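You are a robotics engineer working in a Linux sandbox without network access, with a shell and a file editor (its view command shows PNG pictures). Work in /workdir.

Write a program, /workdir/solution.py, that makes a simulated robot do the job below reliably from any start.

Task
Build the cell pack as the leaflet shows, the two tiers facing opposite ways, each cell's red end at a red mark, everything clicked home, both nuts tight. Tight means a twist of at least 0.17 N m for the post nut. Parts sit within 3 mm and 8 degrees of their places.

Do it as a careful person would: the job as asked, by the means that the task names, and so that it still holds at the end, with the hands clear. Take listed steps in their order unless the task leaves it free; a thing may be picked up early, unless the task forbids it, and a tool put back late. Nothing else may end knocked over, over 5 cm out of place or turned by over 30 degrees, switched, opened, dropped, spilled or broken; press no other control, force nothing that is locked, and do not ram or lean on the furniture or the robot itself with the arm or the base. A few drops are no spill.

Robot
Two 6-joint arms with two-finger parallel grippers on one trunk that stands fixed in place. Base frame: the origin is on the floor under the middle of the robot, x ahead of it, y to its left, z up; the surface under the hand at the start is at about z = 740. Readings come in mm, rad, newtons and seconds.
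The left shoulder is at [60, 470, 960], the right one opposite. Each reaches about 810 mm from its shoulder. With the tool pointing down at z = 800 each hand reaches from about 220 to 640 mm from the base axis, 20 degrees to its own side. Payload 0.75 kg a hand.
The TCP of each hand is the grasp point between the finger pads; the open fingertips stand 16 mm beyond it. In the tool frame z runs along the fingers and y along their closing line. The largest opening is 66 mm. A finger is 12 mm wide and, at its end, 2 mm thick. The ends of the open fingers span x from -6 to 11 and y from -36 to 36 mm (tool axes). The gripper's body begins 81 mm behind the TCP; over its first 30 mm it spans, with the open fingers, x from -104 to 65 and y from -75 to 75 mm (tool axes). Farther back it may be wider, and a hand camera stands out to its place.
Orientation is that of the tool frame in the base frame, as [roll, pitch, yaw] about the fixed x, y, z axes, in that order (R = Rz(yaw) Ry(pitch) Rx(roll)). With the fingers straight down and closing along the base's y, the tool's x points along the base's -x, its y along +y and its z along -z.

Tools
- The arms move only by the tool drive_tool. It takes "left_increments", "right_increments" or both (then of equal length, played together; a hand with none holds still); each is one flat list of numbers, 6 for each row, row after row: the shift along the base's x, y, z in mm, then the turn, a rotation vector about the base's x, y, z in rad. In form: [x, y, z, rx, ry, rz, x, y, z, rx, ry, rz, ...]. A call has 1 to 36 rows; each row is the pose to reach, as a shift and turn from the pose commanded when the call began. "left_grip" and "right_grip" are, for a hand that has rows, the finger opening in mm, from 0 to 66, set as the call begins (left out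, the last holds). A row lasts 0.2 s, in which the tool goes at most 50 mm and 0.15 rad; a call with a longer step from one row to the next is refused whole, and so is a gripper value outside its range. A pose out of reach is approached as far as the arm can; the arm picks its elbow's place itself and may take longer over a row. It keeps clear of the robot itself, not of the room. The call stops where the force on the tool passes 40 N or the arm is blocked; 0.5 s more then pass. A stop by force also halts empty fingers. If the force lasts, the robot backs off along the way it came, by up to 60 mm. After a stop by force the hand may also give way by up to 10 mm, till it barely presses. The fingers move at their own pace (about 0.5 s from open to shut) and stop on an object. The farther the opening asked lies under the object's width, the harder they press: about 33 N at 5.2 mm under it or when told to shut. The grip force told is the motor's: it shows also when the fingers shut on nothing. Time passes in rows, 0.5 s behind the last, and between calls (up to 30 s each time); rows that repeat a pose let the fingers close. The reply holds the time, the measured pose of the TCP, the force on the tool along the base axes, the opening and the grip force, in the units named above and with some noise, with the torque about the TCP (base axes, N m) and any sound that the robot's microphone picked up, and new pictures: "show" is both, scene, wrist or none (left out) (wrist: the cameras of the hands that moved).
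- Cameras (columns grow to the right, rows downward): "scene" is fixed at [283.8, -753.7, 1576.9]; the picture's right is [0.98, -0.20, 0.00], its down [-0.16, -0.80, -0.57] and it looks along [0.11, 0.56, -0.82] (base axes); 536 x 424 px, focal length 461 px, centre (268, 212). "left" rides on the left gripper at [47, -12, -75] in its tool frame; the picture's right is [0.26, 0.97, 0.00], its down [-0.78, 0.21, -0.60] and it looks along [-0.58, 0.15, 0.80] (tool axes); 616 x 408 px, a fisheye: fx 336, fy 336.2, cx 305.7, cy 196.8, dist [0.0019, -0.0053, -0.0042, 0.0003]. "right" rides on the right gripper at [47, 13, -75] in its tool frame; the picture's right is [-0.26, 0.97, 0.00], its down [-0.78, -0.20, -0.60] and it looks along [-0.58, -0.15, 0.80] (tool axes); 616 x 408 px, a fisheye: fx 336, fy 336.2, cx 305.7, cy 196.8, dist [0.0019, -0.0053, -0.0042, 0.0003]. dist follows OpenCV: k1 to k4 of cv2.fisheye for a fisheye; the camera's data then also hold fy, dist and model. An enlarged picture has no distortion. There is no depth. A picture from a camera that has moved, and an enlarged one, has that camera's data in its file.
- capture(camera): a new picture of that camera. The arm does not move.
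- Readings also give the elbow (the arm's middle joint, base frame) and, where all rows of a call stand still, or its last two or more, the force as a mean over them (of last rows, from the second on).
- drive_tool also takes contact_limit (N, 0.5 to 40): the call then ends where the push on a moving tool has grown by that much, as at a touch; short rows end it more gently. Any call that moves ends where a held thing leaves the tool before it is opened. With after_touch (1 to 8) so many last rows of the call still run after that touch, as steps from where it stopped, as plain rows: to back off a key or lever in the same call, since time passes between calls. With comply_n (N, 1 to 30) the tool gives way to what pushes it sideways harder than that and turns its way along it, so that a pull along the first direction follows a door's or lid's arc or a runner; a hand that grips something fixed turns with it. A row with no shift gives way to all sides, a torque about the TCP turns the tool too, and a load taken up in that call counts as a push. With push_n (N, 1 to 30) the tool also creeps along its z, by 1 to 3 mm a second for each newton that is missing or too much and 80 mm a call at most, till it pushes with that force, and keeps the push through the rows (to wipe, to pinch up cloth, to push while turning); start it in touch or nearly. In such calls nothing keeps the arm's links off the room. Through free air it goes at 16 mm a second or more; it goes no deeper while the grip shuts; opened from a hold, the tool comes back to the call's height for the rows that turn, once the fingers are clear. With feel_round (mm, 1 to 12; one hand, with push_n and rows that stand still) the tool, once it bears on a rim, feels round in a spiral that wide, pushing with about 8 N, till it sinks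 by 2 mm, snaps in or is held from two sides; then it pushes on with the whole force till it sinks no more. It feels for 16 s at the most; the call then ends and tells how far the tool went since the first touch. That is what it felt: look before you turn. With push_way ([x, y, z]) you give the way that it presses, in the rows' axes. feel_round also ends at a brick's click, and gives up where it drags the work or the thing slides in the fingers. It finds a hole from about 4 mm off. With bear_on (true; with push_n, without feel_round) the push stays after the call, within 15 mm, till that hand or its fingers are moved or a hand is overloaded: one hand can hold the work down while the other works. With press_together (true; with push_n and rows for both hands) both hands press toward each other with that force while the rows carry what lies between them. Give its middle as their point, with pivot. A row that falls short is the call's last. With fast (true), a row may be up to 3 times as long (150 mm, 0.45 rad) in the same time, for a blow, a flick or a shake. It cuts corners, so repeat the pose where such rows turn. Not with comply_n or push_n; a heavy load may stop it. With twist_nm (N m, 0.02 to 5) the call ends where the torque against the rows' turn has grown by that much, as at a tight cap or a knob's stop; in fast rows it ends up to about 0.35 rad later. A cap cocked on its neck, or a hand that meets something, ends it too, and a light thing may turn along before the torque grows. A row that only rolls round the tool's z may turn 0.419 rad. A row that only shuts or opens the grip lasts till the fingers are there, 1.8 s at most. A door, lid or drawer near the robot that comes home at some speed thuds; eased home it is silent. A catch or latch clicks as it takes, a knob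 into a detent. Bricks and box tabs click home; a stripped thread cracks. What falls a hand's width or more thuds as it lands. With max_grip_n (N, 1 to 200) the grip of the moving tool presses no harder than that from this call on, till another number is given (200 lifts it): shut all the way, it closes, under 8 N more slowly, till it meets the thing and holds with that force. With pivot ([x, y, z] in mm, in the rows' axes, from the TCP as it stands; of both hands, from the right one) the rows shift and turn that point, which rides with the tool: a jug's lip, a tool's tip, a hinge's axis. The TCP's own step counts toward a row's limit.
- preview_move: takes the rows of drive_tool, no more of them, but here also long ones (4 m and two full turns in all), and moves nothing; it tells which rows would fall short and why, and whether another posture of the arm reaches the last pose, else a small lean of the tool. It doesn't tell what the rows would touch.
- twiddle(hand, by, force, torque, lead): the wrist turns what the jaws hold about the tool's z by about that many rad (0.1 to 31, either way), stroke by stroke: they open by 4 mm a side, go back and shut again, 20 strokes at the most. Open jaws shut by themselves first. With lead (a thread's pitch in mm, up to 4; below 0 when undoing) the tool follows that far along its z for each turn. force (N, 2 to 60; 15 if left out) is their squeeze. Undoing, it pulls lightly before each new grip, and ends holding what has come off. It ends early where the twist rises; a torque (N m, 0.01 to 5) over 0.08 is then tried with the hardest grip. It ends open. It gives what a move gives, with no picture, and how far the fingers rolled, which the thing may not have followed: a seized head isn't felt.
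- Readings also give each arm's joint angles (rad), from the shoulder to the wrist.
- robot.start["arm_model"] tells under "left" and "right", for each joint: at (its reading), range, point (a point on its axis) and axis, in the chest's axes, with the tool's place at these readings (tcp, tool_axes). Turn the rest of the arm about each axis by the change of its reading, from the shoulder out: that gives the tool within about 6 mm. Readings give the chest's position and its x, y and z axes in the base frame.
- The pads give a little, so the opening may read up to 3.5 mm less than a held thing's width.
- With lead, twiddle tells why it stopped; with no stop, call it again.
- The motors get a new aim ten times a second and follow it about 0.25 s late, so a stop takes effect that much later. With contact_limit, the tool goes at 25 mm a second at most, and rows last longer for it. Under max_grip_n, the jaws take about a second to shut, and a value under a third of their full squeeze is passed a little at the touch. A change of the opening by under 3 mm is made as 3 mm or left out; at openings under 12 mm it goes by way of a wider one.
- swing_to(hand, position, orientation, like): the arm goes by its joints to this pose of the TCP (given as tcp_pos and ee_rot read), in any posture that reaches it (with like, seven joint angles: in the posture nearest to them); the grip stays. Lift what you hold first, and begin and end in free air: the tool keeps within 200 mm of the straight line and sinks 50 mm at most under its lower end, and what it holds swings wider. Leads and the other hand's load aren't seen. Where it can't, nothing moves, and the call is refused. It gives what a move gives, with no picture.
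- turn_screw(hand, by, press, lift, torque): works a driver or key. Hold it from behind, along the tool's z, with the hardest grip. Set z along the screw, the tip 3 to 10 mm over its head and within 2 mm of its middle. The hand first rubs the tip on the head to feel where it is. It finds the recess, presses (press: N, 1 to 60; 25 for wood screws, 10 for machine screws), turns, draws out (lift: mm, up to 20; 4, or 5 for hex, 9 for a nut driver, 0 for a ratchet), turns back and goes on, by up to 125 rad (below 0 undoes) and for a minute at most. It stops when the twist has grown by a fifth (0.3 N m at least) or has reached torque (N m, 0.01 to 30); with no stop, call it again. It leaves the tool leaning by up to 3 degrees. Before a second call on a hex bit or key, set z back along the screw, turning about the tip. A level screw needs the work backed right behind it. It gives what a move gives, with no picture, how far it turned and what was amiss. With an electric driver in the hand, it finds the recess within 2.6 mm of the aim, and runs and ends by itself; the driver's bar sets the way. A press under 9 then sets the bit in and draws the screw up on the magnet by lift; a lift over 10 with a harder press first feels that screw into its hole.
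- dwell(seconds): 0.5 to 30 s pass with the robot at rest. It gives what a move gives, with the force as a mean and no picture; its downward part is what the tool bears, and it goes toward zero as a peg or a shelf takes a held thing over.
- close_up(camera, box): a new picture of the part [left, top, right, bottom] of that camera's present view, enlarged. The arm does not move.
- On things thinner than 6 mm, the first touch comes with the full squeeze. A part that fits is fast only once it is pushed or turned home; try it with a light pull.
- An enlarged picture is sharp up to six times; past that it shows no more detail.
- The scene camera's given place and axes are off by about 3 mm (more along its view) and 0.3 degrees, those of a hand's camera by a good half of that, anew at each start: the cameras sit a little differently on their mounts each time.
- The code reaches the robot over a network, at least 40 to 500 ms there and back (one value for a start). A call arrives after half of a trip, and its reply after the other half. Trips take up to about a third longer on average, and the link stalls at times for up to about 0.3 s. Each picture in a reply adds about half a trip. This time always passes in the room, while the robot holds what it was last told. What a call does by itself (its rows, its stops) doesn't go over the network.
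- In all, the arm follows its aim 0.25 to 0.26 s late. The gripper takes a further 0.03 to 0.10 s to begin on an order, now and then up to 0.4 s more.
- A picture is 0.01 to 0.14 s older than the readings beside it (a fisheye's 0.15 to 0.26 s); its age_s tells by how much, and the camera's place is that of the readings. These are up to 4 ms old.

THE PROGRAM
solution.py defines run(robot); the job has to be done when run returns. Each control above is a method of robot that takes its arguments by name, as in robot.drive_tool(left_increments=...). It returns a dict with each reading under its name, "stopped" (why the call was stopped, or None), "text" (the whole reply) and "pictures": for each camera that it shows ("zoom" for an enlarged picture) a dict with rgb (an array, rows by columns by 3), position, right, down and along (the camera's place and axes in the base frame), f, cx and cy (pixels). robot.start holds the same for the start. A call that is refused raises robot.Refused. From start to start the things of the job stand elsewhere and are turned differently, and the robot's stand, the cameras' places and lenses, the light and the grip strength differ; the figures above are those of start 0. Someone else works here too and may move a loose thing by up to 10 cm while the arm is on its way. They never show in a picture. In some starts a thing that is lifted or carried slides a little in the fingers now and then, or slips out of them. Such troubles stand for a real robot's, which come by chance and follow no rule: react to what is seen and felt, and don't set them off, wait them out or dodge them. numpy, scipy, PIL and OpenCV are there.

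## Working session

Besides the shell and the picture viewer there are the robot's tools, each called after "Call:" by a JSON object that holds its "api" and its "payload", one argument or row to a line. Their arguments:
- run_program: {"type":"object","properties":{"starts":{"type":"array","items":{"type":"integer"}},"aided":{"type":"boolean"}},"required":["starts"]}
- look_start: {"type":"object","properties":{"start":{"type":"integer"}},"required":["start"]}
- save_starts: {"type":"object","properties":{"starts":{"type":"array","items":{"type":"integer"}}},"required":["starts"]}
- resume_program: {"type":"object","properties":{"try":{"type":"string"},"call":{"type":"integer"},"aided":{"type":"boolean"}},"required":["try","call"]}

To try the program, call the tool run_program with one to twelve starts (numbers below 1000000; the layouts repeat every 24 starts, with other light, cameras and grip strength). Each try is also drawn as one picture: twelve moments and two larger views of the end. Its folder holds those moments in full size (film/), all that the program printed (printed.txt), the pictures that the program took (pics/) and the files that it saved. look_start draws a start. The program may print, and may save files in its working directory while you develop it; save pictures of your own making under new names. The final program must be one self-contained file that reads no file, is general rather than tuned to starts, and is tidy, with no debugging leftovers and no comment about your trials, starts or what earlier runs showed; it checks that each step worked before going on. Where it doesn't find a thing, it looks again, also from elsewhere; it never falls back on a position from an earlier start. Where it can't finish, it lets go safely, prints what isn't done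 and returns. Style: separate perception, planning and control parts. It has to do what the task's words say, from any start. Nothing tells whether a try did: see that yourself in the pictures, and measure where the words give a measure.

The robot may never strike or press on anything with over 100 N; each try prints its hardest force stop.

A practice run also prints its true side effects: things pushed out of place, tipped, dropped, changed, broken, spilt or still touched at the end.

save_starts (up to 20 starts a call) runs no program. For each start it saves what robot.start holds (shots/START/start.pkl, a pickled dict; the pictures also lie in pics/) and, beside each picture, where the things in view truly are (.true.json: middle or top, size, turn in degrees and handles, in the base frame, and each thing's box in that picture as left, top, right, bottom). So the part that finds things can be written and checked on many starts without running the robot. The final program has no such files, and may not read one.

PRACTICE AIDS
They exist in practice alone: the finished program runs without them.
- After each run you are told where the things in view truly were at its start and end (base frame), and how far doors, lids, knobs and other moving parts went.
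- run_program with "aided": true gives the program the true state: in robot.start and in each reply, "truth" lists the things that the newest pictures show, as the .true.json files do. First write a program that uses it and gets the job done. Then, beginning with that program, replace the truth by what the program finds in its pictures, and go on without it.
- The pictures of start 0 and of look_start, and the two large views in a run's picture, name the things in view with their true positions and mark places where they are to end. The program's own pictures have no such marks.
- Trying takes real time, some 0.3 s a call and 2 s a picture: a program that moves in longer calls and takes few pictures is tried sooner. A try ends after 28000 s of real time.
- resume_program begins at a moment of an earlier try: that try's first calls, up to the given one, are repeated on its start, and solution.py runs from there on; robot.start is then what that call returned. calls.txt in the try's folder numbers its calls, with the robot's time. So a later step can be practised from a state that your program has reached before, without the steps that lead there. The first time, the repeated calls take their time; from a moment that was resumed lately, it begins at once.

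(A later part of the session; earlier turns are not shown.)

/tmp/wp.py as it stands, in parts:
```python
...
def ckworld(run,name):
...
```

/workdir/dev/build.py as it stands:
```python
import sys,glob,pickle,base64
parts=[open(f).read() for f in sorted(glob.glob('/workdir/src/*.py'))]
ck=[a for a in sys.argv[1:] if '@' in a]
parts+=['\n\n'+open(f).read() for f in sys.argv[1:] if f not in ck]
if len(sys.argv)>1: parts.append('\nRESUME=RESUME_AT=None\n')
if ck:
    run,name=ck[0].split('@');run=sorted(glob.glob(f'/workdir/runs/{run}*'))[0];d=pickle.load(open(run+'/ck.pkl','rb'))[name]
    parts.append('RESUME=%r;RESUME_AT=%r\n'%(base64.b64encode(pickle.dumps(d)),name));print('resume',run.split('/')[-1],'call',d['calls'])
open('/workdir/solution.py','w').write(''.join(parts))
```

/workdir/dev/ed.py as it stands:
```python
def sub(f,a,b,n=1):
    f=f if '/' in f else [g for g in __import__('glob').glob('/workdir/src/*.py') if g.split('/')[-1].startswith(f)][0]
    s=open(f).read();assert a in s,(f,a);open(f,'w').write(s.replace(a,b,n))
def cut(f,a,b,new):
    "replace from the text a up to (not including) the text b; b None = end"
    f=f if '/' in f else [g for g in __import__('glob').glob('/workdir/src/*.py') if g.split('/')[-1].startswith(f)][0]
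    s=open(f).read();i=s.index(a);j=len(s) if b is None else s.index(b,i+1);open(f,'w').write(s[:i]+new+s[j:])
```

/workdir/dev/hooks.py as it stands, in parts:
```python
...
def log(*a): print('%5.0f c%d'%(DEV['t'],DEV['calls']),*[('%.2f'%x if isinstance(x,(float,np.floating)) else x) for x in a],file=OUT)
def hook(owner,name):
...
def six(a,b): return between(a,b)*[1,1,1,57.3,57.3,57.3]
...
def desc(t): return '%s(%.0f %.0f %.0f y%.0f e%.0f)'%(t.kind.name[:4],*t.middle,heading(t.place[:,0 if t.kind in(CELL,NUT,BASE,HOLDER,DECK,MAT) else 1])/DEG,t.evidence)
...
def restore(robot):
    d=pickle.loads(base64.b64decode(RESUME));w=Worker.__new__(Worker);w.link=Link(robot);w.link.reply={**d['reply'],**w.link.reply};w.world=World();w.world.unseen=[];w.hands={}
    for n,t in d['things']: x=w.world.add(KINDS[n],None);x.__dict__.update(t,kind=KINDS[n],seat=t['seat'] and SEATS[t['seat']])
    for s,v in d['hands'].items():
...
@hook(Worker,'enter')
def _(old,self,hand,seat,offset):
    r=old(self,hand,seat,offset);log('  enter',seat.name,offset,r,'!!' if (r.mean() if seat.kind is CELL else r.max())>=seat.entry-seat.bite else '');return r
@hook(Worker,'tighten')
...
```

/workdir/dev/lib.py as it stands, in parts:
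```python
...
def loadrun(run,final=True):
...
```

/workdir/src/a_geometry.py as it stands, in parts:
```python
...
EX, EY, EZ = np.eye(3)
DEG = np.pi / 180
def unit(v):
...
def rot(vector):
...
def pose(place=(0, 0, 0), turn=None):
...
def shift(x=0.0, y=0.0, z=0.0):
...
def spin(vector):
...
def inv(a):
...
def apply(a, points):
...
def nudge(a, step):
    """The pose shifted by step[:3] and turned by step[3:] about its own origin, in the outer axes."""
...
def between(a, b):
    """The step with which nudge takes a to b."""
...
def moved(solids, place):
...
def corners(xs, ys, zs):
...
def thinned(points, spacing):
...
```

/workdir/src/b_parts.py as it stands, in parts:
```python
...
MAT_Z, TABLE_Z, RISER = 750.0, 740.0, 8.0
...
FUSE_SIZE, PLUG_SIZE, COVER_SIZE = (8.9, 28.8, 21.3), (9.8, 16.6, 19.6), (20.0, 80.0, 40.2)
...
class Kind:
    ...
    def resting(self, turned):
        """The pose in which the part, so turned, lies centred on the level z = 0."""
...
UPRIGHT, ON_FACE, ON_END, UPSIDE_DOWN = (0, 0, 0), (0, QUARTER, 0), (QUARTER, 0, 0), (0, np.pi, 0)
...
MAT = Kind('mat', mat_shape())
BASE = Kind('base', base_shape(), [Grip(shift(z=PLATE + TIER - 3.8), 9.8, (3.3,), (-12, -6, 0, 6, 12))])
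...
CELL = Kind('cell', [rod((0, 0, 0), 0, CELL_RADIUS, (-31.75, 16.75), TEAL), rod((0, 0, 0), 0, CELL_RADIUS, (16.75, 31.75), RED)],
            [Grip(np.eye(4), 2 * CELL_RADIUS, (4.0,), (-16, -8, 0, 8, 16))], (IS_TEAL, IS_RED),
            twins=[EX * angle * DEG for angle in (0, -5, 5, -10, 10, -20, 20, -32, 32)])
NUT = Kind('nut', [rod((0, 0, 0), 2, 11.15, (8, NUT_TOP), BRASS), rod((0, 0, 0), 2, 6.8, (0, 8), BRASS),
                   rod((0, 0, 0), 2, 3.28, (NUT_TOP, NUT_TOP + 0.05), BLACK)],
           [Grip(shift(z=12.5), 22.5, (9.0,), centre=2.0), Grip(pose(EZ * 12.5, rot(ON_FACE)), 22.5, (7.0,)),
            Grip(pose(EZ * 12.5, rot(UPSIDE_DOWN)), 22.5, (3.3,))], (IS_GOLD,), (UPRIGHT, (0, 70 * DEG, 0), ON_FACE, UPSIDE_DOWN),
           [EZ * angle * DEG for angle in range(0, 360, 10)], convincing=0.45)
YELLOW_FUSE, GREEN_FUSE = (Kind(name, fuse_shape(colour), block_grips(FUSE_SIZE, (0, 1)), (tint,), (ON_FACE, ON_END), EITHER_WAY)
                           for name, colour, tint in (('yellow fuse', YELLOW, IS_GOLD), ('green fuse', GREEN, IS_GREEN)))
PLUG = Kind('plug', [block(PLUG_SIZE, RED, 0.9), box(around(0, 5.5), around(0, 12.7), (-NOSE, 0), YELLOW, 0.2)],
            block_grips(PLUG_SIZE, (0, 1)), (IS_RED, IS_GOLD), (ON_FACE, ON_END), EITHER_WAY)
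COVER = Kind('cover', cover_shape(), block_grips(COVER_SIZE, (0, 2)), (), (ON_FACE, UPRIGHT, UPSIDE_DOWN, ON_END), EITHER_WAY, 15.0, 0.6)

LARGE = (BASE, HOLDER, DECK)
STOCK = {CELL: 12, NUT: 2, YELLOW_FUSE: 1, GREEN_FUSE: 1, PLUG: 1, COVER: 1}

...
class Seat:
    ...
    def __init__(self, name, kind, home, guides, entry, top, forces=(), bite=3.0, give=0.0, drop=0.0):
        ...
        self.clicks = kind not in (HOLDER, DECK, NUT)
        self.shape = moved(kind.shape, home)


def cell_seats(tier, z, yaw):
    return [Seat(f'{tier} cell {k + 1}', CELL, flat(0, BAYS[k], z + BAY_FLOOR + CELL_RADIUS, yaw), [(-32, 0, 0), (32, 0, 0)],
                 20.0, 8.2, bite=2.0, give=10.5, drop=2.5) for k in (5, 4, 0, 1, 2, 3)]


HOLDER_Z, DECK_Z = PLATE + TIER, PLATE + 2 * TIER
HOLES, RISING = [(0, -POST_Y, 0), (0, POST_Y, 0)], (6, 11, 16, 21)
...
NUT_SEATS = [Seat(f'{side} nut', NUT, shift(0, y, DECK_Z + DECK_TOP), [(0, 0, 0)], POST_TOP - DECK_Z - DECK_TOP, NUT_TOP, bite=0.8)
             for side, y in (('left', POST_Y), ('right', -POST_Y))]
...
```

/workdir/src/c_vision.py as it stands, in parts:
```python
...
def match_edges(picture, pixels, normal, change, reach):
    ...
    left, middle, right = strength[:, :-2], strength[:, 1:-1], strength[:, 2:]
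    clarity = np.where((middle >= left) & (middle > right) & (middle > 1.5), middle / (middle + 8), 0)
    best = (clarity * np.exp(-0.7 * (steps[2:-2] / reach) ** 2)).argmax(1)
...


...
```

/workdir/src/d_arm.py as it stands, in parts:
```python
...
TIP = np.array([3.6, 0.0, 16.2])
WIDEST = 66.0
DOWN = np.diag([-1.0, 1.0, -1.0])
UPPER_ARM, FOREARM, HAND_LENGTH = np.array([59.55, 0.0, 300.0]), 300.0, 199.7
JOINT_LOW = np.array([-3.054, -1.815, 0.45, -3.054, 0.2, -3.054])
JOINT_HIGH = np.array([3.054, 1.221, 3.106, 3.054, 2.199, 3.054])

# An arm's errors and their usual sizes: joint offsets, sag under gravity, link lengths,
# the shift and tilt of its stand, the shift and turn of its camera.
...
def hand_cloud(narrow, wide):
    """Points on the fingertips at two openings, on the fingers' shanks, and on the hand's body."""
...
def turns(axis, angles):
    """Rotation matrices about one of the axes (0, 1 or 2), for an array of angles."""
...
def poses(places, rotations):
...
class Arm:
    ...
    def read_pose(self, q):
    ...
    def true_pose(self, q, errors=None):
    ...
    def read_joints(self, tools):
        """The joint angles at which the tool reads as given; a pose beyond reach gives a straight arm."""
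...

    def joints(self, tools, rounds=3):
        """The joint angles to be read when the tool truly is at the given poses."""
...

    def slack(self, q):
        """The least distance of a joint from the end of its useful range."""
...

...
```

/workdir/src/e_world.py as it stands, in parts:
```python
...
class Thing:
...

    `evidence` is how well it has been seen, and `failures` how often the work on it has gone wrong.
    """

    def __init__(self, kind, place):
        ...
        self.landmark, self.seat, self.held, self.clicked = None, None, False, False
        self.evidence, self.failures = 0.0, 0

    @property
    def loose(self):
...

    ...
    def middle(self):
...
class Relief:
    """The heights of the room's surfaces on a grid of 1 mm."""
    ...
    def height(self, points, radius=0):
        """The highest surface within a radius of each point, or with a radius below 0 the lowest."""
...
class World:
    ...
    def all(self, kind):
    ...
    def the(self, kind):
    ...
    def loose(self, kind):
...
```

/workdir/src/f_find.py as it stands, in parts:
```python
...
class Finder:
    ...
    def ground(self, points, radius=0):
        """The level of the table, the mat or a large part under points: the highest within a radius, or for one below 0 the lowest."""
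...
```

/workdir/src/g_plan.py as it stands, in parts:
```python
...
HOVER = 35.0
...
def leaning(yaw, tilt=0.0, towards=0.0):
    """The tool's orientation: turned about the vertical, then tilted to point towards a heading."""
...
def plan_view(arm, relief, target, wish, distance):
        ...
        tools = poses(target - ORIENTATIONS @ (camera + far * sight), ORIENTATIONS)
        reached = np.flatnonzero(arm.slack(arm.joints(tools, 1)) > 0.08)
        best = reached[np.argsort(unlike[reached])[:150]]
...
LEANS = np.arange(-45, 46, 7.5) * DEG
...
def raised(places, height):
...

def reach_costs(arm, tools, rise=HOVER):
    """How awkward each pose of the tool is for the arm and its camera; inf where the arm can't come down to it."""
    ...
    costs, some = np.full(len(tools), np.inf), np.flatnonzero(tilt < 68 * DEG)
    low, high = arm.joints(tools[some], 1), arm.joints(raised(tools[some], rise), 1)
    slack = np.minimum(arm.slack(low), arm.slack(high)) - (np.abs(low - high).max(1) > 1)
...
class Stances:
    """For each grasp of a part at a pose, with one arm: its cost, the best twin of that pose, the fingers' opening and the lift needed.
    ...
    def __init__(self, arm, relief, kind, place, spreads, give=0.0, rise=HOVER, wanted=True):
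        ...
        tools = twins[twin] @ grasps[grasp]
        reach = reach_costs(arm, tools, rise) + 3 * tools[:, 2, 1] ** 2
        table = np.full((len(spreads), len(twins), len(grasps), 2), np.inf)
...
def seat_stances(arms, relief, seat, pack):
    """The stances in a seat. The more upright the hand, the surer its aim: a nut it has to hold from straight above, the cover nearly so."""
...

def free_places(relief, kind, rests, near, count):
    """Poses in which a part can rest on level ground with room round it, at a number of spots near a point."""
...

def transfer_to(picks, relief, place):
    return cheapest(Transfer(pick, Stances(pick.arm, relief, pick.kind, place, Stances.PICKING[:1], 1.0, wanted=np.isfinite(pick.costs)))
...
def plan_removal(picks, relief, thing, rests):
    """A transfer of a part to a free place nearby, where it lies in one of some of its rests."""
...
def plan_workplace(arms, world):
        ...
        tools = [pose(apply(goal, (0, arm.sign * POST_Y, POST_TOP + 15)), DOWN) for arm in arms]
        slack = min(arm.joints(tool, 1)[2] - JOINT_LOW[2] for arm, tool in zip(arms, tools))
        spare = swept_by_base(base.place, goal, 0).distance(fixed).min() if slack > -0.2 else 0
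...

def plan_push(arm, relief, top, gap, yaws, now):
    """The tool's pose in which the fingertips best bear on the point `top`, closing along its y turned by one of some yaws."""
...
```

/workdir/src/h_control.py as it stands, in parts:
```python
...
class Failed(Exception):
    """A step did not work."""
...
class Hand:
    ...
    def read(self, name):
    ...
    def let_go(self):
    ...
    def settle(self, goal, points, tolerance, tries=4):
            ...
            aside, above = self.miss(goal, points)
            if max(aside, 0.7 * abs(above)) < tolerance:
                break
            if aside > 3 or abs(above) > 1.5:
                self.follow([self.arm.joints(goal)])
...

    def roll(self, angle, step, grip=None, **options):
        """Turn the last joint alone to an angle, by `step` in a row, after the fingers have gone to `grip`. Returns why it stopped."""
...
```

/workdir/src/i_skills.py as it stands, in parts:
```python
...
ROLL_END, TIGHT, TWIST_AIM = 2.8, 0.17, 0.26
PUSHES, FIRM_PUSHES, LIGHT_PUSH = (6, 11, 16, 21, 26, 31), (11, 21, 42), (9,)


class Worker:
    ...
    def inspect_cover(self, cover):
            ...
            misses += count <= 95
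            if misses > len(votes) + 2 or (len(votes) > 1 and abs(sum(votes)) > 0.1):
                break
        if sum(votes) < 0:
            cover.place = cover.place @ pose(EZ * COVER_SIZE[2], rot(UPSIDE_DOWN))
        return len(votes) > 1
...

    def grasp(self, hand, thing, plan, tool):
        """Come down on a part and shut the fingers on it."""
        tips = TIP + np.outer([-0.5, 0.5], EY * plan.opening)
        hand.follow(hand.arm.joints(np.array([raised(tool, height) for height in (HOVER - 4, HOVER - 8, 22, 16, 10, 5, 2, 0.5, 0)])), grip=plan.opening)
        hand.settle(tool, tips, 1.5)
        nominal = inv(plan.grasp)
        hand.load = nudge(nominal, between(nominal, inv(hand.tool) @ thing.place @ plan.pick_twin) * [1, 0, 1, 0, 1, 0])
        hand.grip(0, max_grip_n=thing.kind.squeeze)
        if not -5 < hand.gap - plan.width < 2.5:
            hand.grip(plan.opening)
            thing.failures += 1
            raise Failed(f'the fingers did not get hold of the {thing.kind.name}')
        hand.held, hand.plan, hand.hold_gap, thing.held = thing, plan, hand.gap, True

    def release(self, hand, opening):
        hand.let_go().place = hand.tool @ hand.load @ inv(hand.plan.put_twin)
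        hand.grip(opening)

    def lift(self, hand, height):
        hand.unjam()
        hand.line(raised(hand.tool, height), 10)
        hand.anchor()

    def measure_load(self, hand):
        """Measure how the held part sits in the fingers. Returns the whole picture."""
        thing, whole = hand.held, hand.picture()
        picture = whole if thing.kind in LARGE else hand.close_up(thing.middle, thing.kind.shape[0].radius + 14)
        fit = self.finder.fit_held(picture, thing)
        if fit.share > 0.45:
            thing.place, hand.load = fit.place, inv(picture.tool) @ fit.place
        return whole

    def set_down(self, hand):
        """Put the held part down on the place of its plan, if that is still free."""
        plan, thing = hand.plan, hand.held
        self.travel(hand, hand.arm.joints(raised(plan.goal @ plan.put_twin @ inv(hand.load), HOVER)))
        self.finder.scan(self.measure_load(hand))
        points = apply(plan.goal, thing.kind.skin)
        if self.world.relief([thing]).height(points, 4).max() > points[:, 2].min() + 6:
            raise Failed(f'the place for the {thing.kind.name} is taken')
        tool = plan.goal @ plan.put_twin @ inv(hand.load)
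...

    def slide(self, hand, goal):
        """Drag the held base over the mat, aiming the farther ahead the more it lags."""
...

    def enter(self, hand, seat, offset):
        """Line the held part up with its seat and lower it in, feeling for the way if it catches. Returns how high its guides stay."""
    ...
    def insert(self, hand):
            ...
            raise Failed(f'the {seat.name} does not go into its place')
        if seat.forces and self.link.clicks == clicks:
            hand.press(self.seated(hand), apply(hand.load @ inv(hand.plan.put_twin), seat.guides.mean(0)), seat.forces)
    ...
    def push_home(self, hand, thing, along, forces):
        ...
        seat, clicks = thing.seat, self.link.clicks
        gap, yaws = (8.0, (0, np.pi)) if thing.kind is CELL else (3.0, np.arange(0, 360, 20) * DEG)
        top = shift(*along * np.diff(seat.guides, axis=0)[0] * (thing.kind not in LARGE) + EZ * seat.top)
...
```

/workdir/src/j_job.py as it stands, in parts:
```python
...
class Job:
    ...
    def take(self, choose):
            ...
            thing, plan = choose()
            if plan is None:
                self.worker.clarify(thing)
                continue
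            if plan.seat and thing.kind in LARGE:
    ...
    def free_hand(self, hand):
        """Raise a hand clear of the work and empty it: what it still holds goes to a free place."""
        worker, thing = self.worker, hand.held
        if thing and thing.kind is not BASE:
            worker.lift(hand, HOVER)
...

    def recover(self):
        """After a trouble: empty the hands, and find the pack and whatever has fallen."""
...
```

```bash
cd /workdir; cp -r src /tmp/src_045; cat > /tmp/e.py <<'EOF'
exec(open('/workdir/dev/ed.py').read())
sub('c',"middle / (middle + 8), 0)","middle / (np.abs(middle) + 8), 0)")
# --- leaning at the end of the reach
sub('d',"JOINT_HIGH = np.array([3.054, 1.221, 3.106, 3.054, 2.199, 3.054])\n","JOINT_HIGH = np.array([3.054, 1.221, 3.106, 3.054, 2.199, 3.054])\nWRIST_REACH = 599.3\n")
cut('d',"    def joints(self, tools, rounds=3):","    def slack(self, q):",'''    def leaned(self, tools, most):
        """Poses that lean about the fingertips by what it takes to bring the wrist within its reach, but by no more than `most`."""
        along, lever = tools[..., :3, 2], HAND_LENGTH + TIP[2]
        wrist = tools[..., :3, 3] - HAND_LENGTH * along - self.shoulder
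        axis, lack = np.cross(along, unit(wrist)), np.linalg.norm(wrist, axis=-1, keepdims=True) - WRIST_REACH
        turn = unit(axis) * np.clip(lack / lever / (np.linalg.norm(axis, axis=-1, keepdims=True) + 1e-6), 0, most)
        turned = Rotation.from_rotvec(turn.reshape(-1, 3)).as_matrix().reshape(turn.shape + (3,)) @ tools[..., :3, :3]
        return poses(tools[..., :3, 3] + TIP[2] * (along - turned[..., 2]), turned)

    def joints(self, tools, rounds=3, lean=7 * DEG):
        """The joint angles to be read when the tool truly is at the given poses, or leans from them for lack of reach."""
        q = self.read_joints(tools)
        for _ in range(rounds):
            wanted = self.read_pose(q) @ np.linalg.inv(self.true_pose(q)) @ tools
            q = self.read_joints(self.leaned(wanted, lean) if lean else wanted)
        return q

''')
sub('g',"arm.slack(arm.joints(tools, 1))","arm.slack(arm.joints(tools, 1, 0))")
sub('g',"arm.joints(tool, 1)[2]","arm.joints(tool, 1, 0)[2]")
sub('g',"def reach_costs(arm, tools, rise=HOVER):","def reach_costs(arm, tools, rise, lean=0.0):")
sub('g',"arm.joints(tools[some], 1), arm.joints(raised(tools[some], rise), 1)","arm.joints(tools[some], 1, lean), arm.joints(raised(tools[some], rise), 1, 2 * lean)")
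sub('g',"reach = reach_costs(arm, tools, rise) + 3","reach = reach_costs(arm, tools, rise, 2 * DEG * (kind is NUT and spreads is self.PUTTING)) + 3")
# --- dragging
cut('g',"def free_places(","def transfer_to(",'''def roomy(relief, spots, outline, room):
    """Whether a part's outline has level ground under it and some room round it, at each of some spots on the ground."""
    return (relief.height(spots[:, None] + outline, room).max(1) < spots[:, 2] + 0.5) \\
        & (relief.height(spots[:, None] + 0.6 * outline, -8).min(1) > spots[:, 2] - 0.5)


def free_places(relief, kind, rests, near, count):
    """Poses in which a part can rest on level ground with room round it, at a number of spots near a point."""
    spots = corners(np.arange(282, 583, 12), np.arange(-600, 601, 12), [0])
    spots[:, 2] = relief.height(spots)
    spots = spots[np.isin(spots[:, 2].round(), (MAT_Z, TABLE_Z))]
    spots, places = spots[np.argsort(np.linalg.norm(spots[:, :2] - near[:2], axis=1))], []
    for rest in rests:
        turned = poses(np.zeros(3), turns(2, np.arange(0, 1 if kind is NUT and abs(rest[2, 2]) > 0.9 else 360, 30) * DEG))
        outlines = thinned(apply(rest, kind.skin) * [1, 1, 0], 10) @ turned[:, :3, :3].transpose(0, 2, 1)
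        fits = np.stack([roomy(relief, spots, outline, 18) for outline in outlines], 1)
        for _ in range(count):
            left = np.flatnonzero(fits.any(1))
            if len(left):
                k = left[fits[left[:8]].sum(1).argmax()]
                places += list(shift(*spots[k]) @ turned[fits[k]] @ rest)
                fits[np.linalg.norm(spots - spots[k], axis=1) < 55] = False
    return places


''')
cut('g',"def plan_push(",None,'''def plan_push(arm, relief, top, gap, yaws, now, drag=np.zeros(3)):
    """The tool's pose in which the fingertips best bear on the point `top`, closing along its y turned by one of some yaws."""
    tools = []
    for yaw, lean in product(yaws, LEANS):
        turn = rot(EZ * yaw) @ rot(EY * lean) @ DOWN
        corner = TIP + 5 * EX * np.sign(-turn[2, 0]) * (abs(lean) > 0.01)
        tools.append(top @ pose(-turn @ corner, turn))
    tools = np.array(tools)
    costs = np.array([2 * (1 + tool[2, 2]) + 0.1 * np.linalg.norm(between(now, tool)[3:]) for tool in tools])
    for some in (tools, shift(*drag) @ tools):
        free = relief.room(raised(some, 1), hand_cloud(gap, gap)[1:], Relief.TIGHT[1:]) >= 0
        costs += np.where(free, reach_costs(arm, some, 25) / 2, np.inf)
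    return tools[costs.argmin()] if np.isfinite(costs.min()) else None


def plan_drag(relief, thing):
    """The shortest shift that takes a cramped part over free ground to a roomy spot; None if it has room already or can get none."""
    points = thinned(apply(thing.place, thing.kind.skin), 3)
    steps = np.array([rot(EZ * towards * DEG) @ EX * length for length in range(0, 66, 5) for towards in range(0, 360, 15)])
    spots, outline = thing.middle + steps, (points - thing.middle) * [1, 1, 0]
    spots[:, 2] = relief.height(spots)
    ceiling = np.maximum(points[:, 2] + 1, relief.height(points))
    free = np.array([(relief.height(points + np.linspace(0, 1, 30)[:, None, None] * step) <= ceiling).all() for step in steps])
    if not roomy(relief, spots[:1], outline, 12)[0]:
        for room in (20, 16, 12, 9):
            good = np.flatnonzero(free & roomy(relief, spots, outline, room) & (np.linalg.norm(steps, axis=1) > 9))
            if len(good):
                return steps[good[0]]
    return None
''')
# --- control
sub('h',"            if max(aside, 0.7 * abs(above)) < tolerance:\n                break\n            if aside > 3","            if max(aside, 0.7 * abs(above)) < tolerance or self.link.reply['stopped']:\n                break\n            if aside > 3")
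sub('h',"    def roll(self, angle",'''    def drag(self, step):
        """Bear down lightly with the fingertips, and draw along what is under them."""
        pushing = dict(push_n=5, push_way=[0, 0, -1])
        self.command([self.aim] * 5, **pushing)
        self.anchor()
        self.line(shift(*step) @ self.tool, 3, rest=2, **pushing)
        self.anchor()

    def roll(self, angle''')
# --- skills
cut('i',"    def grasp(self, hand, thing, plan, tool):","    def release(",'''    def grasp(self, hand, thing, plan, tool):
        """Come down on a part and shut the fingers on it."""
        tips = TIP + np.outer([-0.5, 0.5], EY * plan.opening)
        hand.grip(plan.opening)
        hand.follow(hand.arm.joints(np.array([raised(tool, height) for height in (HOVER - 4, HOVER - 8, 22, 16, 10, 5, 2, 0.5, 0)])))
        hand.settle(tool, tips, 1.5)
        if hand.miss(tool, tips)[1] < 10:
            nominal = inv(plan.grasp)
            hand.load = nudge(nominal, between(nominal, inv(hand.tool) @ thing.place @ plan.pick_twin) * [1, 0, 1, 0, 1, 0])
            hand.grip(0, max_grip_n=thing.kind.squeeze)
            if -5 < hand.gap - plan.width < 2.5:
                hand.held, hand.plan, hand.hold_gap, thing.held = thing, plan, hand.gap, True
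                return
            hand.grip(plan.opening)
        thing.failures, thing.eluded = thing.failures + 1, True
        raise Failed(f'the fingers did not get hold of the {thing.kind.name}')

    def drag_clear(self, thing):
        """Draw a small part that lies too close to something to a freer spot, by the fingertips on its top. Returns whether that was tried."""
        hand, relief = self.nearer_hand(thing.middle), self.world.relief([thing])
        step = plan_drag(relief, thing)
        if step is None:
            return False
        top = shift(*thing.middle[:2], self.world.relief().height(thing.middle))
        tool, before = plan_push(hand.arm, relief, top, TIPS_SHUT, ALL_YAWS, hand.tool, step), thing.middle
        if tool is None:
            return False
        self.engage(hand)
        self.travel(hand, hand.arm.joints(raised(tool, HOVER)), WIDEST)
        if self.examine(hand, thing) and np.linalg.norm(thing.middle - before) < 8:
            tool = shift(*(thing.middle - before)) @ tool
            hand.line(raised(tool, 8), 5, grip=TIPS_SHUT)
            hand.align(tool, [TIP], 1.5)
            hand.sink(hand.miss(tool, [TIP])[1] + 2, [TIP])
            hand.drag(step)
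            self.lift(hand, HOVER)
        self.look_for(thing)
        return True

''')
sub('i',"LIGHT_PUSH = (6, 11, 16, 21, 26, 31), (11, 21, 42), (9,)\n","LIGHT_PUSH = (6, 11, 16, 21, 26, 31), (11, 21, 42), (9,)\nTIPS_SHUT, ALL_YAWS = 3.0, np.arange(0, 360, 20) * DEG\n")
sub('i',"else (3.0, np.arange(0, 360, 20) * DEG)","else (TIPS_SHUT, ALL_YAWS)")
sub('i',"    def slide(self, hand, goal):",'''    def put_away(self, hand):
        """Set the held part down on the nearest free place."""
        thing, pick = hand.held, hand.plan.pick
        self.lift(hand, HOVER)
        pick.costs = np.where(np.arange(len(pick.costs)) == hand.plan.number, 0, np.inf)
        hand.plan = plan_removal([pick], self.world.relief([thing]), thing, thing.kind.rests) or hand.plan
        self.set_down(hand)

    def slide(self, hand, goal):''')
cut('i',"    def enter(self, hand, seat, offset):","        if seat.forces and self.link.clicks == clicks:",'''    def line_up(self, hand, seat, offset):
        """Bring the held part just over its seat, or an offset beside it. Returns its guides and the tool's pose at the seat's mouth."""
        guides = self.gauge(hand)
        hand.line(self.seated(hand, seat.entry + 7), 5)
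        hand.settle(self.seated(hand, seat.entry + 6), guides, 2.5)
        if seat.kind is not CELL:
            guides = self.gauge(hand)
        mouth = shift(y=offset) @ self.seated(hand, seat.entry)
        hand.align(mouth, guides, 1.2 if seat.kind is CELL else 0.35)
        if seat.kind is not CELL and hand.miss(mouth, guides)[1] > 8:
            hand.sink(hand.miss(mouth, guides)[1] - 4.5, guides)
            hand.align(mouth, guides, 0.35, 5)
        return guides, mouth

    def enter(self, hand, seat, offset, feeling):
        """Lower the held part into its seat, `feeling` for the way if it catches. Returns how far its guides stay from their homes."""
        def caught():
            return feeling and -seat.bite < hand.miss(mouth, guides)[1] < BLOCKED

        guides, mouth = self.line_up(hand, seat, offset)
        hand.sink(hand.miss(mouth, guides)[1] + 7, guides)
        if caught():
            hand.press(raised(mouth, -5), guides.mean(0), [3])
        if caught():
            hand.feel()
        if seat.kind is NUT:
            self.gauge(hand)
        elif hand.miss(mouth, guides)[1] <= -seat.bite:
            hand.line(self.seated(hand, seat.give + seat.drop), 3.5, rest=1)
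        if seat.kind not in (CELL, NUT):
            self.measure_load(hand)
        home = self.world.the(BASE).place @ seat.home
        return apply(hand.held.place @ inv(hand.plan.put_twin), seat.guides) - apply(home, seat.guides)

    def find_way_in(self, hand, seat):
        """Enter the held part into its seat, trying several times.

        A cover that rides on one end, and so draws the hand towards its other end, is tried farther towards the first.
        One that keeps landing on the fuses is upside down.
        """
        thing, offset, blocks = hand.held, 0.0, 0
        self.travel(hand, hand.arm.joints(self.seated(hand, seat.entry + 20)))
        for attempt in range(5):
            offsets = self.enter(hand, seat, offset, seat.kind is not NUT or attempt > 1)
            if seat.admits(offsets):
                return
            heights = offsets[:, 2]
            if seat.kind is COVER and heights.min() > seat.entry + BLOCKED:
                blocks += 1
            elif seat.kind is COVER:
                drawn = between(self.seated(hand), hand.tool)[1] - offset
                offset += 1.2 * np.clip((heights[1] - heights[0]) / 4 - drawn / 2, -1, 1)
            self.lift(hand, max(seat.entry + 15 - heights.min(), 10))
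            if blocks > 1:
                self.put_away(hand)
                thing.place = thing.place @ COVER_TURNED_OVER
                raise Failed('the cover was upside down')
        raise Failed(f'the {seat.name} does not go into its place')

    def insert(self, hand):
        """Put the held part into its seat and let go of it."""
        thing, seat, clicks = hand.held, hand.plan.seat, self.link.clicks
        self.find_way_in(hand, seat)
''')
sub('i',"TIPS_SHUT, ALL_YAWS = 3.0, np.arange(0, 360, 20) * DEG\n","TIPS_SHUT, ALL_YAWS = 3.0, np.arange(0, 360, 20) * DEG\n# How far above a seat's mouth a part that stops is held up by something other than the mouth.\nBLOCKED = 9.0\n")
sub('i',"cover.place @ pose(EZ * COVER_SIZE[2], rot(UPSIDE_DOWN))","cover.place @ COVER_TURNED_OVER")
sub('i',"(len(votes) > 1 and abs(sum(votes)) > 0.1)","(len(votes) in (2, 4) and abs(sum(votes)) > 0.1)")
sub('b',"\nLARGE = (BASE","COVER_TURNED_OVER = pose(EZ * COVER_SIZE[2], rot(UPSIDE_DOWN))\n\nLARGE = (BASE")
sub('b',"        self.shape = moved(kind.shape, home)\n",'''        self.shape = moved(kind.shape, home)

    def admits(self, offsets):
        """Whether a part is in, with its guides so far off their homes. A nut is once it is down and centred on its post."""
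        aside, heights = np.linalg.norm(offsets[:, :2], axis=1).max(), offsets[:, 2]
        if self.kind is NUT:
            return aside < 1.4 and 2 < heights[0] < self.entry + 0.3
        return aside < 10 and heights.min() > -6 and (heights.mean() if self.kind is CELL else heights.max()) < self.entry - self.bite
''')
sub('e',"    `evidence` is how well it has been seen, and `failures` how often the work on it has gone wrong.\n","    `evidence` is how well it has been seen, `failures` how often the work on it has gone wrong, and `eluded` whether a grip missed it.\n")
sub('e',"self.evidence, self.failures = 0.0, 0","self.evidence, self.failures, self.eluded = 0.0, 0, False")
cut('j',"        worker, thing = self.worker, hand.held\n","    def recover(",'''        if hand.held and hand.held.kind is not BASE:
            return self.worker.put_away(hand)
        if hand.held:
            hand.let_go()
        if hand.gap > hand.opening + 3:
            hand.grip(min(hand.gap + 12, WIDEST))
        self.worker.lift(hand, HOVER)

''')
sub('j',"""            if plan is None:
                self.worker.clarify(thing)
""","""            if (plan is None or thing.eluded) and thing.kind not in LARGE and self.worker.drag_clear(thing):
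                continue
            if plan is None:
                self.worker.clarify(thing)
""")
sub('/workdir/dev/hooks.py',"""def _(old,self,hand,seat,offset):
    r=old(self,hand,seat,offset);log('  enter',seat.name,offset,r,'!!' if (r.mean() if seat.kind is CELL else r.max())>=seat.entry-seat.bite else '');return r""","""def _(old,self,hand,seat,offset,feeling):
    r=old(self,hand,seat,offset,feeling);log('  enter',seat.name,offset,r[:,2],'aside %.1f'%np.linalg.norm(r[:,:2],axis=1).max(),'' if seat.admits(r) else '!!');return r
@hook(Hand,'drag')
def _(old,self,step): b=self.tool;old(self,step);log('!! drag',step,six(b,self.tool))""")
EOF
python3 /tmp/e.py; cat > /tmp/t.py <<'EOF'
exec(open('/workdir/dev/wp.py').read().split("if __name__")[0])
for run,ck,kind in (('045_start37','yellow fuse',GREEN_FUSE),('045_start29','yellow fuse',GREEN_FUSE),('045_start31','cover',PLUG)):
    w,arms=ckworld(run,ck)
    for th in w.loose(kind):
        t=time.time();R=w.relief([th]);st=plan_drag(R,th);print(run,desc(th),st,'%.1f'%(time.time()-t))
        if st is not None:
            a=arms[1 if th.middle[1]<0 else 0];top=shift(*th.middle[:2],w.relief().height(th.middle));T=plan_push(a,R,top,3.0,ALL_YAWS,pose((400,0,900),DOWN),st);print(top[:3,3],T[:3,2],apply(T,TIP))
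w,arms=ckworld('045_start40','left nut');a=arms[1]
for dx in (0,4,8,12,20,30):
    T=shift(dx)@w.the(BASE).place@pose((0,-99,90),leaning(-.5));q=a.joints(T);print(dx,q,between(T,a.true_pose(q))*[1,1,1,57,57,57],np.isfinite(seat_stances(arms,w.relief(),NUT_SEATS[1],shift(dx)@w.the(BASE).place)[1].costs).sum())
EOF
python3 /tmp/t.py
```

```text
045_start37 gree(386 -111 754 y-30 e65) [-60.   0.   0.] 0.1
[ 386.18 -111.02  758.55] [ 0.  0. -1.] [ 386.18 -111.02  758.55]
045_start29 gree(349 -39 764 y28 e44) [-42.43  42.43   0.  ] 0.1
[349.36 -38.97 778.47] [ 0.  0. -1.] [349.36 -38.97 778.47]
045_start31 plug(337 -42 745 y158 e35) [-14.49   3.88   0.  ] 0.1
[337.47 -41.87 749.83] [ 0.  0. -1.] [337.47 -41.87 749.83]
0 [ 0.68  1.09  0.5  -0.    1.59  1.2 ] [-0.  0.  0. -0. -0. -0.] 2
4 [ 0.67  1.1   0.49 -0.    1.58  1.2 ] [-0.15 -0.13 -0.    0.44 -0.53 -0.  ] 2
8 [ 0.67  1.1   0.49 -0.    1.57  1.19] [-0.33 -0.27 -0.    0.96 -1.17 -0.  ] 2
12 [ 0.67  1.1   0.49 -0.    1.55  1.19] [-0.52 -0.42 -0.01  1.48 -1.82 -0.  ] 2
20 [ 0.66  1.1   0.49 -0.    1.52  1.18] [-0.89 -0.71 -0.04  2.5  -3.13 -0.  ] 0
30 [ 0.65  1.1   0.49 -0.    1.48  1.17] [-1.36 -1.07 -0.09  3.76 -4.8  -0.01] 0
```

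```bash
cd /workdir; cat > /tmp/e.py <<'EOF'
exec(open('/workdir/dev/ed.py').read())
cut('g',"def plan_drag(",None,'''def plan_drag(arm, relief, thing):
    """A shift over free, level ground that lets the fingers get round a cramped part; None if no shift is of use."""
    def cost(step):
        stances = Stances(arm, relief, thing.kind, shift(*step) @ thing.place, ((22, 0.0), (16, 0.7), (10, 2.0)), 1.0)
        return stances.costs.min() + np.linalg.norm(step) / 40

    points = thinned(apply(thing.place, thing.kind.skin), 3)
    core = (thing.middle + points) / 2
    ceiling, floor = np.maximum(points[:, 2] + 1, relief.height(points)), relief.height(core).min() - 0.5
    steps = [rot(EZ * towards * DEG) @ EX * length for length in (10, 18, 28, 40) for towards in range(0, 360, 20)]
    steps = [step for step in steps if (relief.height(points + np.linspace(0, 1, 20)[:, None, None] * step) <= ceiling).all()
             and relief.height(core + step, -2).min() > floor]
    costs = [cost(step) for step in steps]
    return steps[np.argmin(costs)] if steps and min(costs) < cost(np.zeros(3)) - 0.7 else None
''')
cut('g',"def roomy(","def transfer_to(",'''def free_places(relief, kind, rests, near, count):
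    """Poses in which a part can rest on level ground with room round it, at a number of spots near a point."""
    spots = corners(np.arange(282, 583, 12), np.arange(-600, 601, 12), [0])
    spots[:, 2] = relief.height(spots)
    spots = spots[np.isin(spots[:, 2].round(), (MAT_Z, TABLE_Z))]
    spots, places = spots[np.argsort(np.linalg.norm(spots[:, :2] - near[:2], axis=1))], []
    for rest in rests:
        turned = poses(np.zeros(3), turns(2, np.arange(0, 1 if kind is NUT and abs(rest[2, 2]) > 0.9 else 360, 30) * DEG))
        feet = thinned(apply(rest, kind.skin) * [1, 1, 0], 10) @ turned[:, :3, :3].transpose(0, 2, 1)
        fits = np.stack([(relief.height(spots[:, None] + foot, 18).max(1) < spots[:, 2] + 0.5)
                         & (relief.height(spots[:, None] + 0.6 * foot, -8).min(1) > spots[:, 2] - 0.5) for foot in feet], 1)
        for _ in range(count):
            left = np.flatnonzero(fits.any(1))
            if len(left):
                k = left[fits[left[:8]].sum(1).argmax()]
                places += list(shift(*spots[k]) @ turned[fits[k]] @ rest)
                fits[np.linalg.norm(spots - spots[k], axis=1) < 55] = False
    return places


''')
sub('i',"step = plan_drag(relief, thing)","step = plan_drag(hand.arm, relief, thing)")
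EOF
python3 /tmp/e.py; cat > /tmp/t.py <<'EOF'
exec(open('/workdir/dev/wp.py').read().split("if __name__")[0])
for run,ck,kind in (('045_start37','yellow fuse',GREEN_FUSE),('045_start29','yellow fuse',GREEN_FUSE),('045_start31','cover',PLUG)):
  w,arms=ckworld(run,ck)
  for w in (w,loadrun(run)[2]):
    for th in w.loose(kind):
        a=arms[1 if th.middle[1]<0 else 0]
        t=time.time();R=w.relief([th]);st=plan_drag(a,R,th);print(run,desc(th),th.place[2,:3],st,'%.1f'%(time.time()-t))
        if st is not None:
            top=shift(*th.middle[:2],w.relief().height(th.middle));T=plan_push(a,R,top,3.0,ALL_YAWS,pose((400,0,900),DOWN),st);print('   ',top[:3,3],T[:3,2],apply(T,TIP))
w,arms=ckworld('045_start37','near')
for th in w.things:
    if th.kind not in LARGE+(MAT,):
        a=arms[1 if th.middle[1]<0 else 0];t=time.time();print(desc(th),plan_drag(a,w.relief([th]),th),'%.1f'%(time.time()-t),end='; ')
EOF
python3 /tmp/t.py
```

```text
045_start37 gree(386 -111 754 y-30 e65) [-1.  0.  0.] None 0.1
045_start37 gree(385 -111 753 y-30 e0) [-1. -0.  0.] None 0.1
045_start29 gree(349 -39 764 y28 e44) [ 0.17  0.99 -0.03] [-13.79 -11.57   0.  ] 1.1
    [349.36 -38.97 778.47] [ 0.  0. -1.] [349.36 -38.97 778.47]
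045_start29 gree(351 -38 763 y18 e0) [0.76 0.65 0.01] None 1.0
045_start31 plug(337 -42 745 y158 e35) [-1.   -0.06  0.01] [-9.4   3.42  0.  ] 1.5
    [337.47 -41.87 749.83] [ 0.  0. -1.] [337.47 -41.87 749.83]
045_start31 plug(341 -48 747 y-180 e0) [-1. -0.  0.] [-13.79  11.57   0.  ] 2.2
    [341.19 -48.22 751.77] [ 0.  0. -1.] [341.19 -48.22 751.77]
cell(392 398 749 y-154 e41) None 11.6; cell(435 214 759 y180 e32) None 0.7; cell(393 175 759 y0 e50) None 0.7; cell(442 313 747 y180 e49) None 7.1; cell(326 -4 749 y-60 e73) None 4.4; plug(499 183 755 y150 e38) None 4.7; cell(330 65 749 y74 e36) None 6.7; gree(386 -111 754 y-30 e65) None 0.1; nut(332 -195 753 y0 e24) None 9.5; cell(433 -289 759 y-179 e47) None 1.3; cell(433 -329 759 y2 e56) None 0.1; cell(417 -365 759 y-1 e50) None 0.5; cell(329 -349 749 y-88 e33) None 8.9; yell(483 -372 754 y-146 e21) None 1.7; cell(315 -454 749 y30 e28) None 8.1; cell(484 -442 759 y95 e25) None 6.0; nut(496 -268 762 y0 e24) None 10.4; cove(411 -217 760 y60 e0) None 5.1; 
```

```bash
cd /workdir; cat > /tmp/e.py <<'EOF'
exec(open('/workdir/dev/ed.py').read())
cut('g',"def plan_drag(",None,'''def plan_drag(arm, relief, thing):
    """A shift over free, level ground that lets the fingers get round a cramped or leaning part; None if no shift is of use."""
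    def cost(step):
        stances = Stances(arm, relief, thing.kind, shift(*step) @ lying, ((22, 0.0), (16, 0.7), (10, 2.0)), 1.0)
        return stances.costs.min() + np.linalg.norm(step) / 40

    points, floor = thinned(apply(thing.place, thing.kind.skin), 3), relief.height(thing.middle, -4)
    axis = np.abs(thing.place[2, :3]).argmax()
    up = thing.place[:3, axis] * np.sign(thing.place[2, axis])
    lying = thing.kind.resting(spin(unit(np.cross(up, EZ)) * np.arccos(min(up[2], 1))) @ thing.place)
    lying = shift(*(thing.middle - apply(lying, thing.kind.shape[0].middle))[:2], floor) @ lying
    ceiling, shares = np.maximum(points[:, 2] + 1, relief.height(points)), np.linspace(0, 1, 20)[:, None, None]
    steps = [rot(EZ * towards * DEG) @ EX * length for length in (10, 18, 28, 40) for towards in range(0, 360, 20)]
    steps = [step for step in steps if (relief.height(points + shares * step) <= ceiling).all() and relief.height(thing.middle + step, -5) > floor - 0.5]
    costs = [cost(step) for step in steps]
    return steps[np.argmin(costs)] if steps and min(costs) < (cost(np.zeros(3)) - 0.7 if up[2] > 0.95 else np.inf) else None
''')
EOF
python3 /tmp/e.py; sed -i '/^w,arms=ckworld(.045_start37.,.near.)/,$d' /tmp/t.py; python3 /tmp/t.py; sed -i "s/x.__dict__.update(t,kind/x.__dict__.update(t,kind/" dev/hooks.py;  python3 dev/build.py dev/hooks.py dev/x6.py 045_start37@'yellow fuse'
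```

```text
045_start37 gree(386 -111 754 y-30 e65) [-1.  0.  0.] [-7.66  6.43  0.  ] 0.4
    [ 386.18 -111.02  758.55] [ 0.  0. -1.] [ 386.18 -111.02  758.55]
045_start37 gree(385 -111 753 y-30 e0) [-1. -0.  0.] [-7.66  6.43  0.  ] 0.3
    [ 385.46 -110.86  757.8 ] [ 0.  0. -1.] [ 385.46 -110.86  757.8 ]
045_start29 gree(349 -39 764 y28 e44) [ 0.17  0.99 -0.03] None 1.4
045_start29 gree(351 -38 763 y18 e0) [0.76 0.65 0.01] [-20.    34.64   0.  ] 1.1
    [351.22 -37.94 768.22] [ 0.  0. -1.] [351.22 -37.94 768.22]
045_start31 plug(337 -42 745 y158 e35) [-1.   -0.06  0.01] [-10.   0.   0.] 2.1
    [337.47 -41.87 749.83] [ 0.  0. -1.] [337.47 -41.87 749.83]
045_start31 plug(341 -48 747 y-180 e0) [-1. -0.  0.] [-16.91   6.16   0.  ] 2.2
    [341.19 -48.22 751.77] [ 0.  0. -1.] [341.19 -48.22 751.77]
resume 045_start37 call 1111
```

```bash
cd /workdir; python3 dev/build.py dev/hooks.py dev/x6.py 045_start29@'yellow fuse'; cat dev/mock.py | head -20
```

```text
resume 045_start29 call 1017
# kinematic stand-in for the robot, only to catch python errors
import sys,pickle,numpy as np,runpy
from scipy.spatial.transform import Rotation as Rot
class Mock:
    class Refused(Exception): pass
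    def __init__(s,n=0):
        s.start=pickle.load(open(f'/workdir/shots/{n}/start.pkl','rb'));s.r=dict(s.start);s.r['stopped']=None;s.r['text']='';s.n=0;s.M={}
        for h in('left','right'):
            p=s.start['pictures'][h];R,t=s.T(h);s.M[h]=(R.T@np.array([p['right'],p['down'],p['along']]).T,R.T@(p['position']-t))
    def T(s,h): return Rot.from_euler('xyz',s.r[h+'_ee_rot']).as_matrix(),np.array(s.r[h+'_tcp_pos'])
    def joints(s,h):
        a=s.G['Arm'](h,np.eye(4));R,t=s.T(h);s.r[h+'_joint angles']=np.insert(a.read_joints(s.G['pose'](t,R))*np.where([1,0,0,1,0,1],-a.sign,1),2,0).tolist()
    def pic(s,h):
        p=dict(s.start['pictures'][h])
        if h=='scene': return p
        R,t=s.T(h);A=R@s.M[h][0];p.update(position=t+R@s.M[h][1],right=A[:,0],down=A[:,1],along=A[:,2]);return p
    def drive_tool(s,**k):
        s.n+=1;s.r['pictures']={}
        for h in('left','right'):
            if h+'_increments' in k:
```

Call:
{"api": "resume_program", "payload": {
  "try": "045_start29",
  "call": 1017
}}

```text
start 29: the program ran to its end; ended at 2760 s after 503 calls; force stops 0; side effects: none; picture: runs/046_start29/film.png
truly, at the start (base frame, mm): pack base middle [528.0, -57.0, 782.0], turned -89.0 degrees; upper cell holder middle [526.0, 213.0, 761.0], turned 91.0 degrees; fuse deck middle [536.0, -327.0, 767.0], turned -89.0 degrees; lithium cell middle [378.0, 115.0, 759.0], turned -89.0 degrees; lithium cell middle [452.0, 124.0, 759.0], turned 172.0 degrees; lithium cell middle [377.0, 191.0, 759.0], turned 91.0 degrees; lithium cell middle [376.0, 229.0, 759.0], turned -89.0 degrees; lithium cell middle [389.0, 398.0, 749.0], turned 90.0 degrees; lithium cell middle [375.0, 305.0, 759.0], turned 91.0 degrees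; lithium cell middle [325.0, -215.0, 759.0], turned -123.0 degrees; lithium cell middle [385.0, -273.0, 759.0], turned -89.0 degrees; lithium cell middle [309.0, -331.0, 755.0], turned -119.0 degrees; lithium cell middle [261.0, -362.0, 749.0], turned -35.0 degrees; lithium cell middle [387.0, -387.0, 759.0], turned 91.0 degrees; lithium cell middle [459.0, -416.0, 759.0], turned 157.0 degrees; post nut middle [352.0, -112.0, 758.0], turned -77.0 degrees
truly, at the end (base frame, mm): pack base middle [437.0, -27.0, 782.0], turned -88.0 degrees; upper cell holder middle [439.0, -26.0, 791.0], turned 92.0 degrees; fuse deck middle [441.0, -28.0, 812.0], turned -88.0 degrees; post nut middle [437.0, 72.0, 816.0], turned 147.0 degrees; post nut middle [444.0, -126.0, 816.0], turned 98.0 degrees; yellow blade fuse middle [440.0, -9.0, 827.0], turned 92.0 degrees; green blade fuse middle [442.0, -47.0, 827.0], turned -88.0 degrees; fuse hood middle [441.0, -28.0, 828.0], turned -88.0 degrees; arming link middle [415.0, -85.0, 825.0], turned 92.0 degrees; purple t-shirt middle [604.0, -641.0, 786.0], its own corners (two of the hem, then the upper outer ends) [[702.0, -684.0, 742.0], [670.0, -665.0, 741.0], [700.0, -602.0, 771.0], [700.0, -615.0, 744.0]], the middle of its top edge [545.0, -620.0, 819.0], 12% lying open
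Trouble: the green fuse does not sit in its place.
Trouble: the cover was upside down.
built
```

```bash
cd /workdir; grep -E "approach|drag|FAILED|enter|!!|seated|press|checkpoint" runs/046_start29/log.txt | cut -c1-140 | head -70
```

```text
    0 c1017 approach r gree(349 -39 764 y28 e44) cost 7.10 tilts 26 67 w 8.90 20.90 to green fuse
 1888 c1024 !! clarify gree(353 -36 764 y70 e21)
 1948 c1052 !! drag [-20.    34.64   0.  ] [-20.27  31.74 -23.88  -0.52   0.47  -0.01]
 1951 c1054 !! look_for gree(351 -38 763 y-162 e62)
 1973 c1063 !! clarify gree(352 -36 755 y15 e16)
 2007 c1082 !! drag [-1.74 -9.85  0.  ] [-0.   -4.89 -1.89  1.29 -0.84  0.1 ]
 2010 c1084 !! look_for gree(347 -41 762 y-173 e82)
 2027 c1093 approach r gree(349 -45 754 y-3 e10) cost 5.99 tilts 30 60 w 28.80 40.80 to green fuse
 2077 c1123   enter green fuse 0.00 [1.76 1.79] aside 0.6 
 2086 c1128   press 21 [ -5.79  -0.39 -11.87] from [0.29 0.47 1.77] tilt67 [-1.  1. 23.]
 2112 c1143   press 31 [ -7.19  -8.34 -20.73] from [-0.97 -0.92 -1.58] tilt7 [ 1.  1. 22.]
 2125 c1151   seated green fuse 0.30 57 [-0.01 -0.02 10.69  0.1  -0.   -0.02]
 2133 c1156   seated green fuse 0.17 30 [ 0.13 -0.03 13.86  0.   -0.2   0.  ]
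 2142 c1161   seated green fuse 0.19 15 [ 0.03  0.01 -2.79 -0.03  0.02 -0.01]
 2142 c1161 FAILED the green fuse does not sit in its place
 2153 c1167 approach r gree(419 -46 813 y93 e51) cost 4.02 tilts 1 0 w 28.80 34.80 to [ 356.45 -139.76  754.45]
 2193 c1188 approach r gree(349 -152 754 y-30 e70) cost 3.52 tilts 44 45 w 28.80 40.80 to green fuse
 2250 c1224   press 3 [-0.1   0.13  0.13] from [ 0.55 -0.42  3.12] tilt41 [2. 4. 7.]
 2253 c1227   enter green fuse 0.00 [6.82 6.7 ] aside 0.8 
 2262 c1232   press 21 [-1.89 -0.41 -0.52] from [0.79 0.03 6.76] tilt42 [ 5.  8. 25.]
 2266 c1235 == checkpoint green fuse
 2266 c1235 approach r cove(294 -74 763 y-90 e0) cost 7.67 tilts 45 45 w 20.00 32.00 to [ 364.05 -149.41  790.  ]
 2310 c1254 approach r cove(356 -133 797 y-25 e0) cost 1.74 tilts 51 38 w 20.00 32.00 to [ 354. -144.  750.]
 2352 c1274 approach r cove(351 -146 769 y90 e0) cost 0.05 tilts 7 7 w 20.00 32.00 to cover
 2407 c1311   enter cover 0.00 [34.93 33.72] aside 6.1 !!
 2445 c1341   enter cover 0.00 [35.45 33.93] aside 7.3 !!
 2466 c1355 FAILED the cover was upside down
 2476 c1361 approach r cove(558 -108 770 y60 e0) cost 8.57 tilts 45 45 w 20.00 32.00 to [ 282.  -140.1  780. ]
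 2524 c1385 approach r cove(278 -122 775 y32 e0) cost 2.00 tilts 46 45 w 20.00 32.00 to [294. -60. 740.]
 2571 c1406 approach r cove(292 -61 757 y90 e0) cost 0.05 tilts 7 7 w 20.00 32.00 to cover
 2621 c1438   press 3 [-0.84 -0.41 -4.94] from [-0.51  0.13 -0.36] tilt9 [-12. -11.   0.]
 2623 c1441   enter cover 0.00 [-0.87 -0.75] aside 1.2 
 2644 c1453   press 16 [0.11 1.06 2.93] from [-0.17  0.65  1.64] tilt7 [ 6.  7. 20.]
 2646 c1455 == checkpoint cover
 2646 c1455 approach l plug(297 74 746 y90 e48) cost 2.56 tilts 15 15 w 16.60 28.60 to [282.  -54.7 744.9]
 2687 c1477 approach r plug(282 -65 746 y0 e42) cost 2.47 tilts 45 45 w 16.60 28.60 to plug
 2742 c1511   enter plug 0.00 [1.89 1.77] aside 0.7 
 2749 c1515   press 16 [-0.81  0.21  0.91] from [-0.52  0.44  1.83] tilt45 [ 4. 10. 24.]
 2754 c1518 == checkpoint plug
 2760 c1520 == checkpoint away
```

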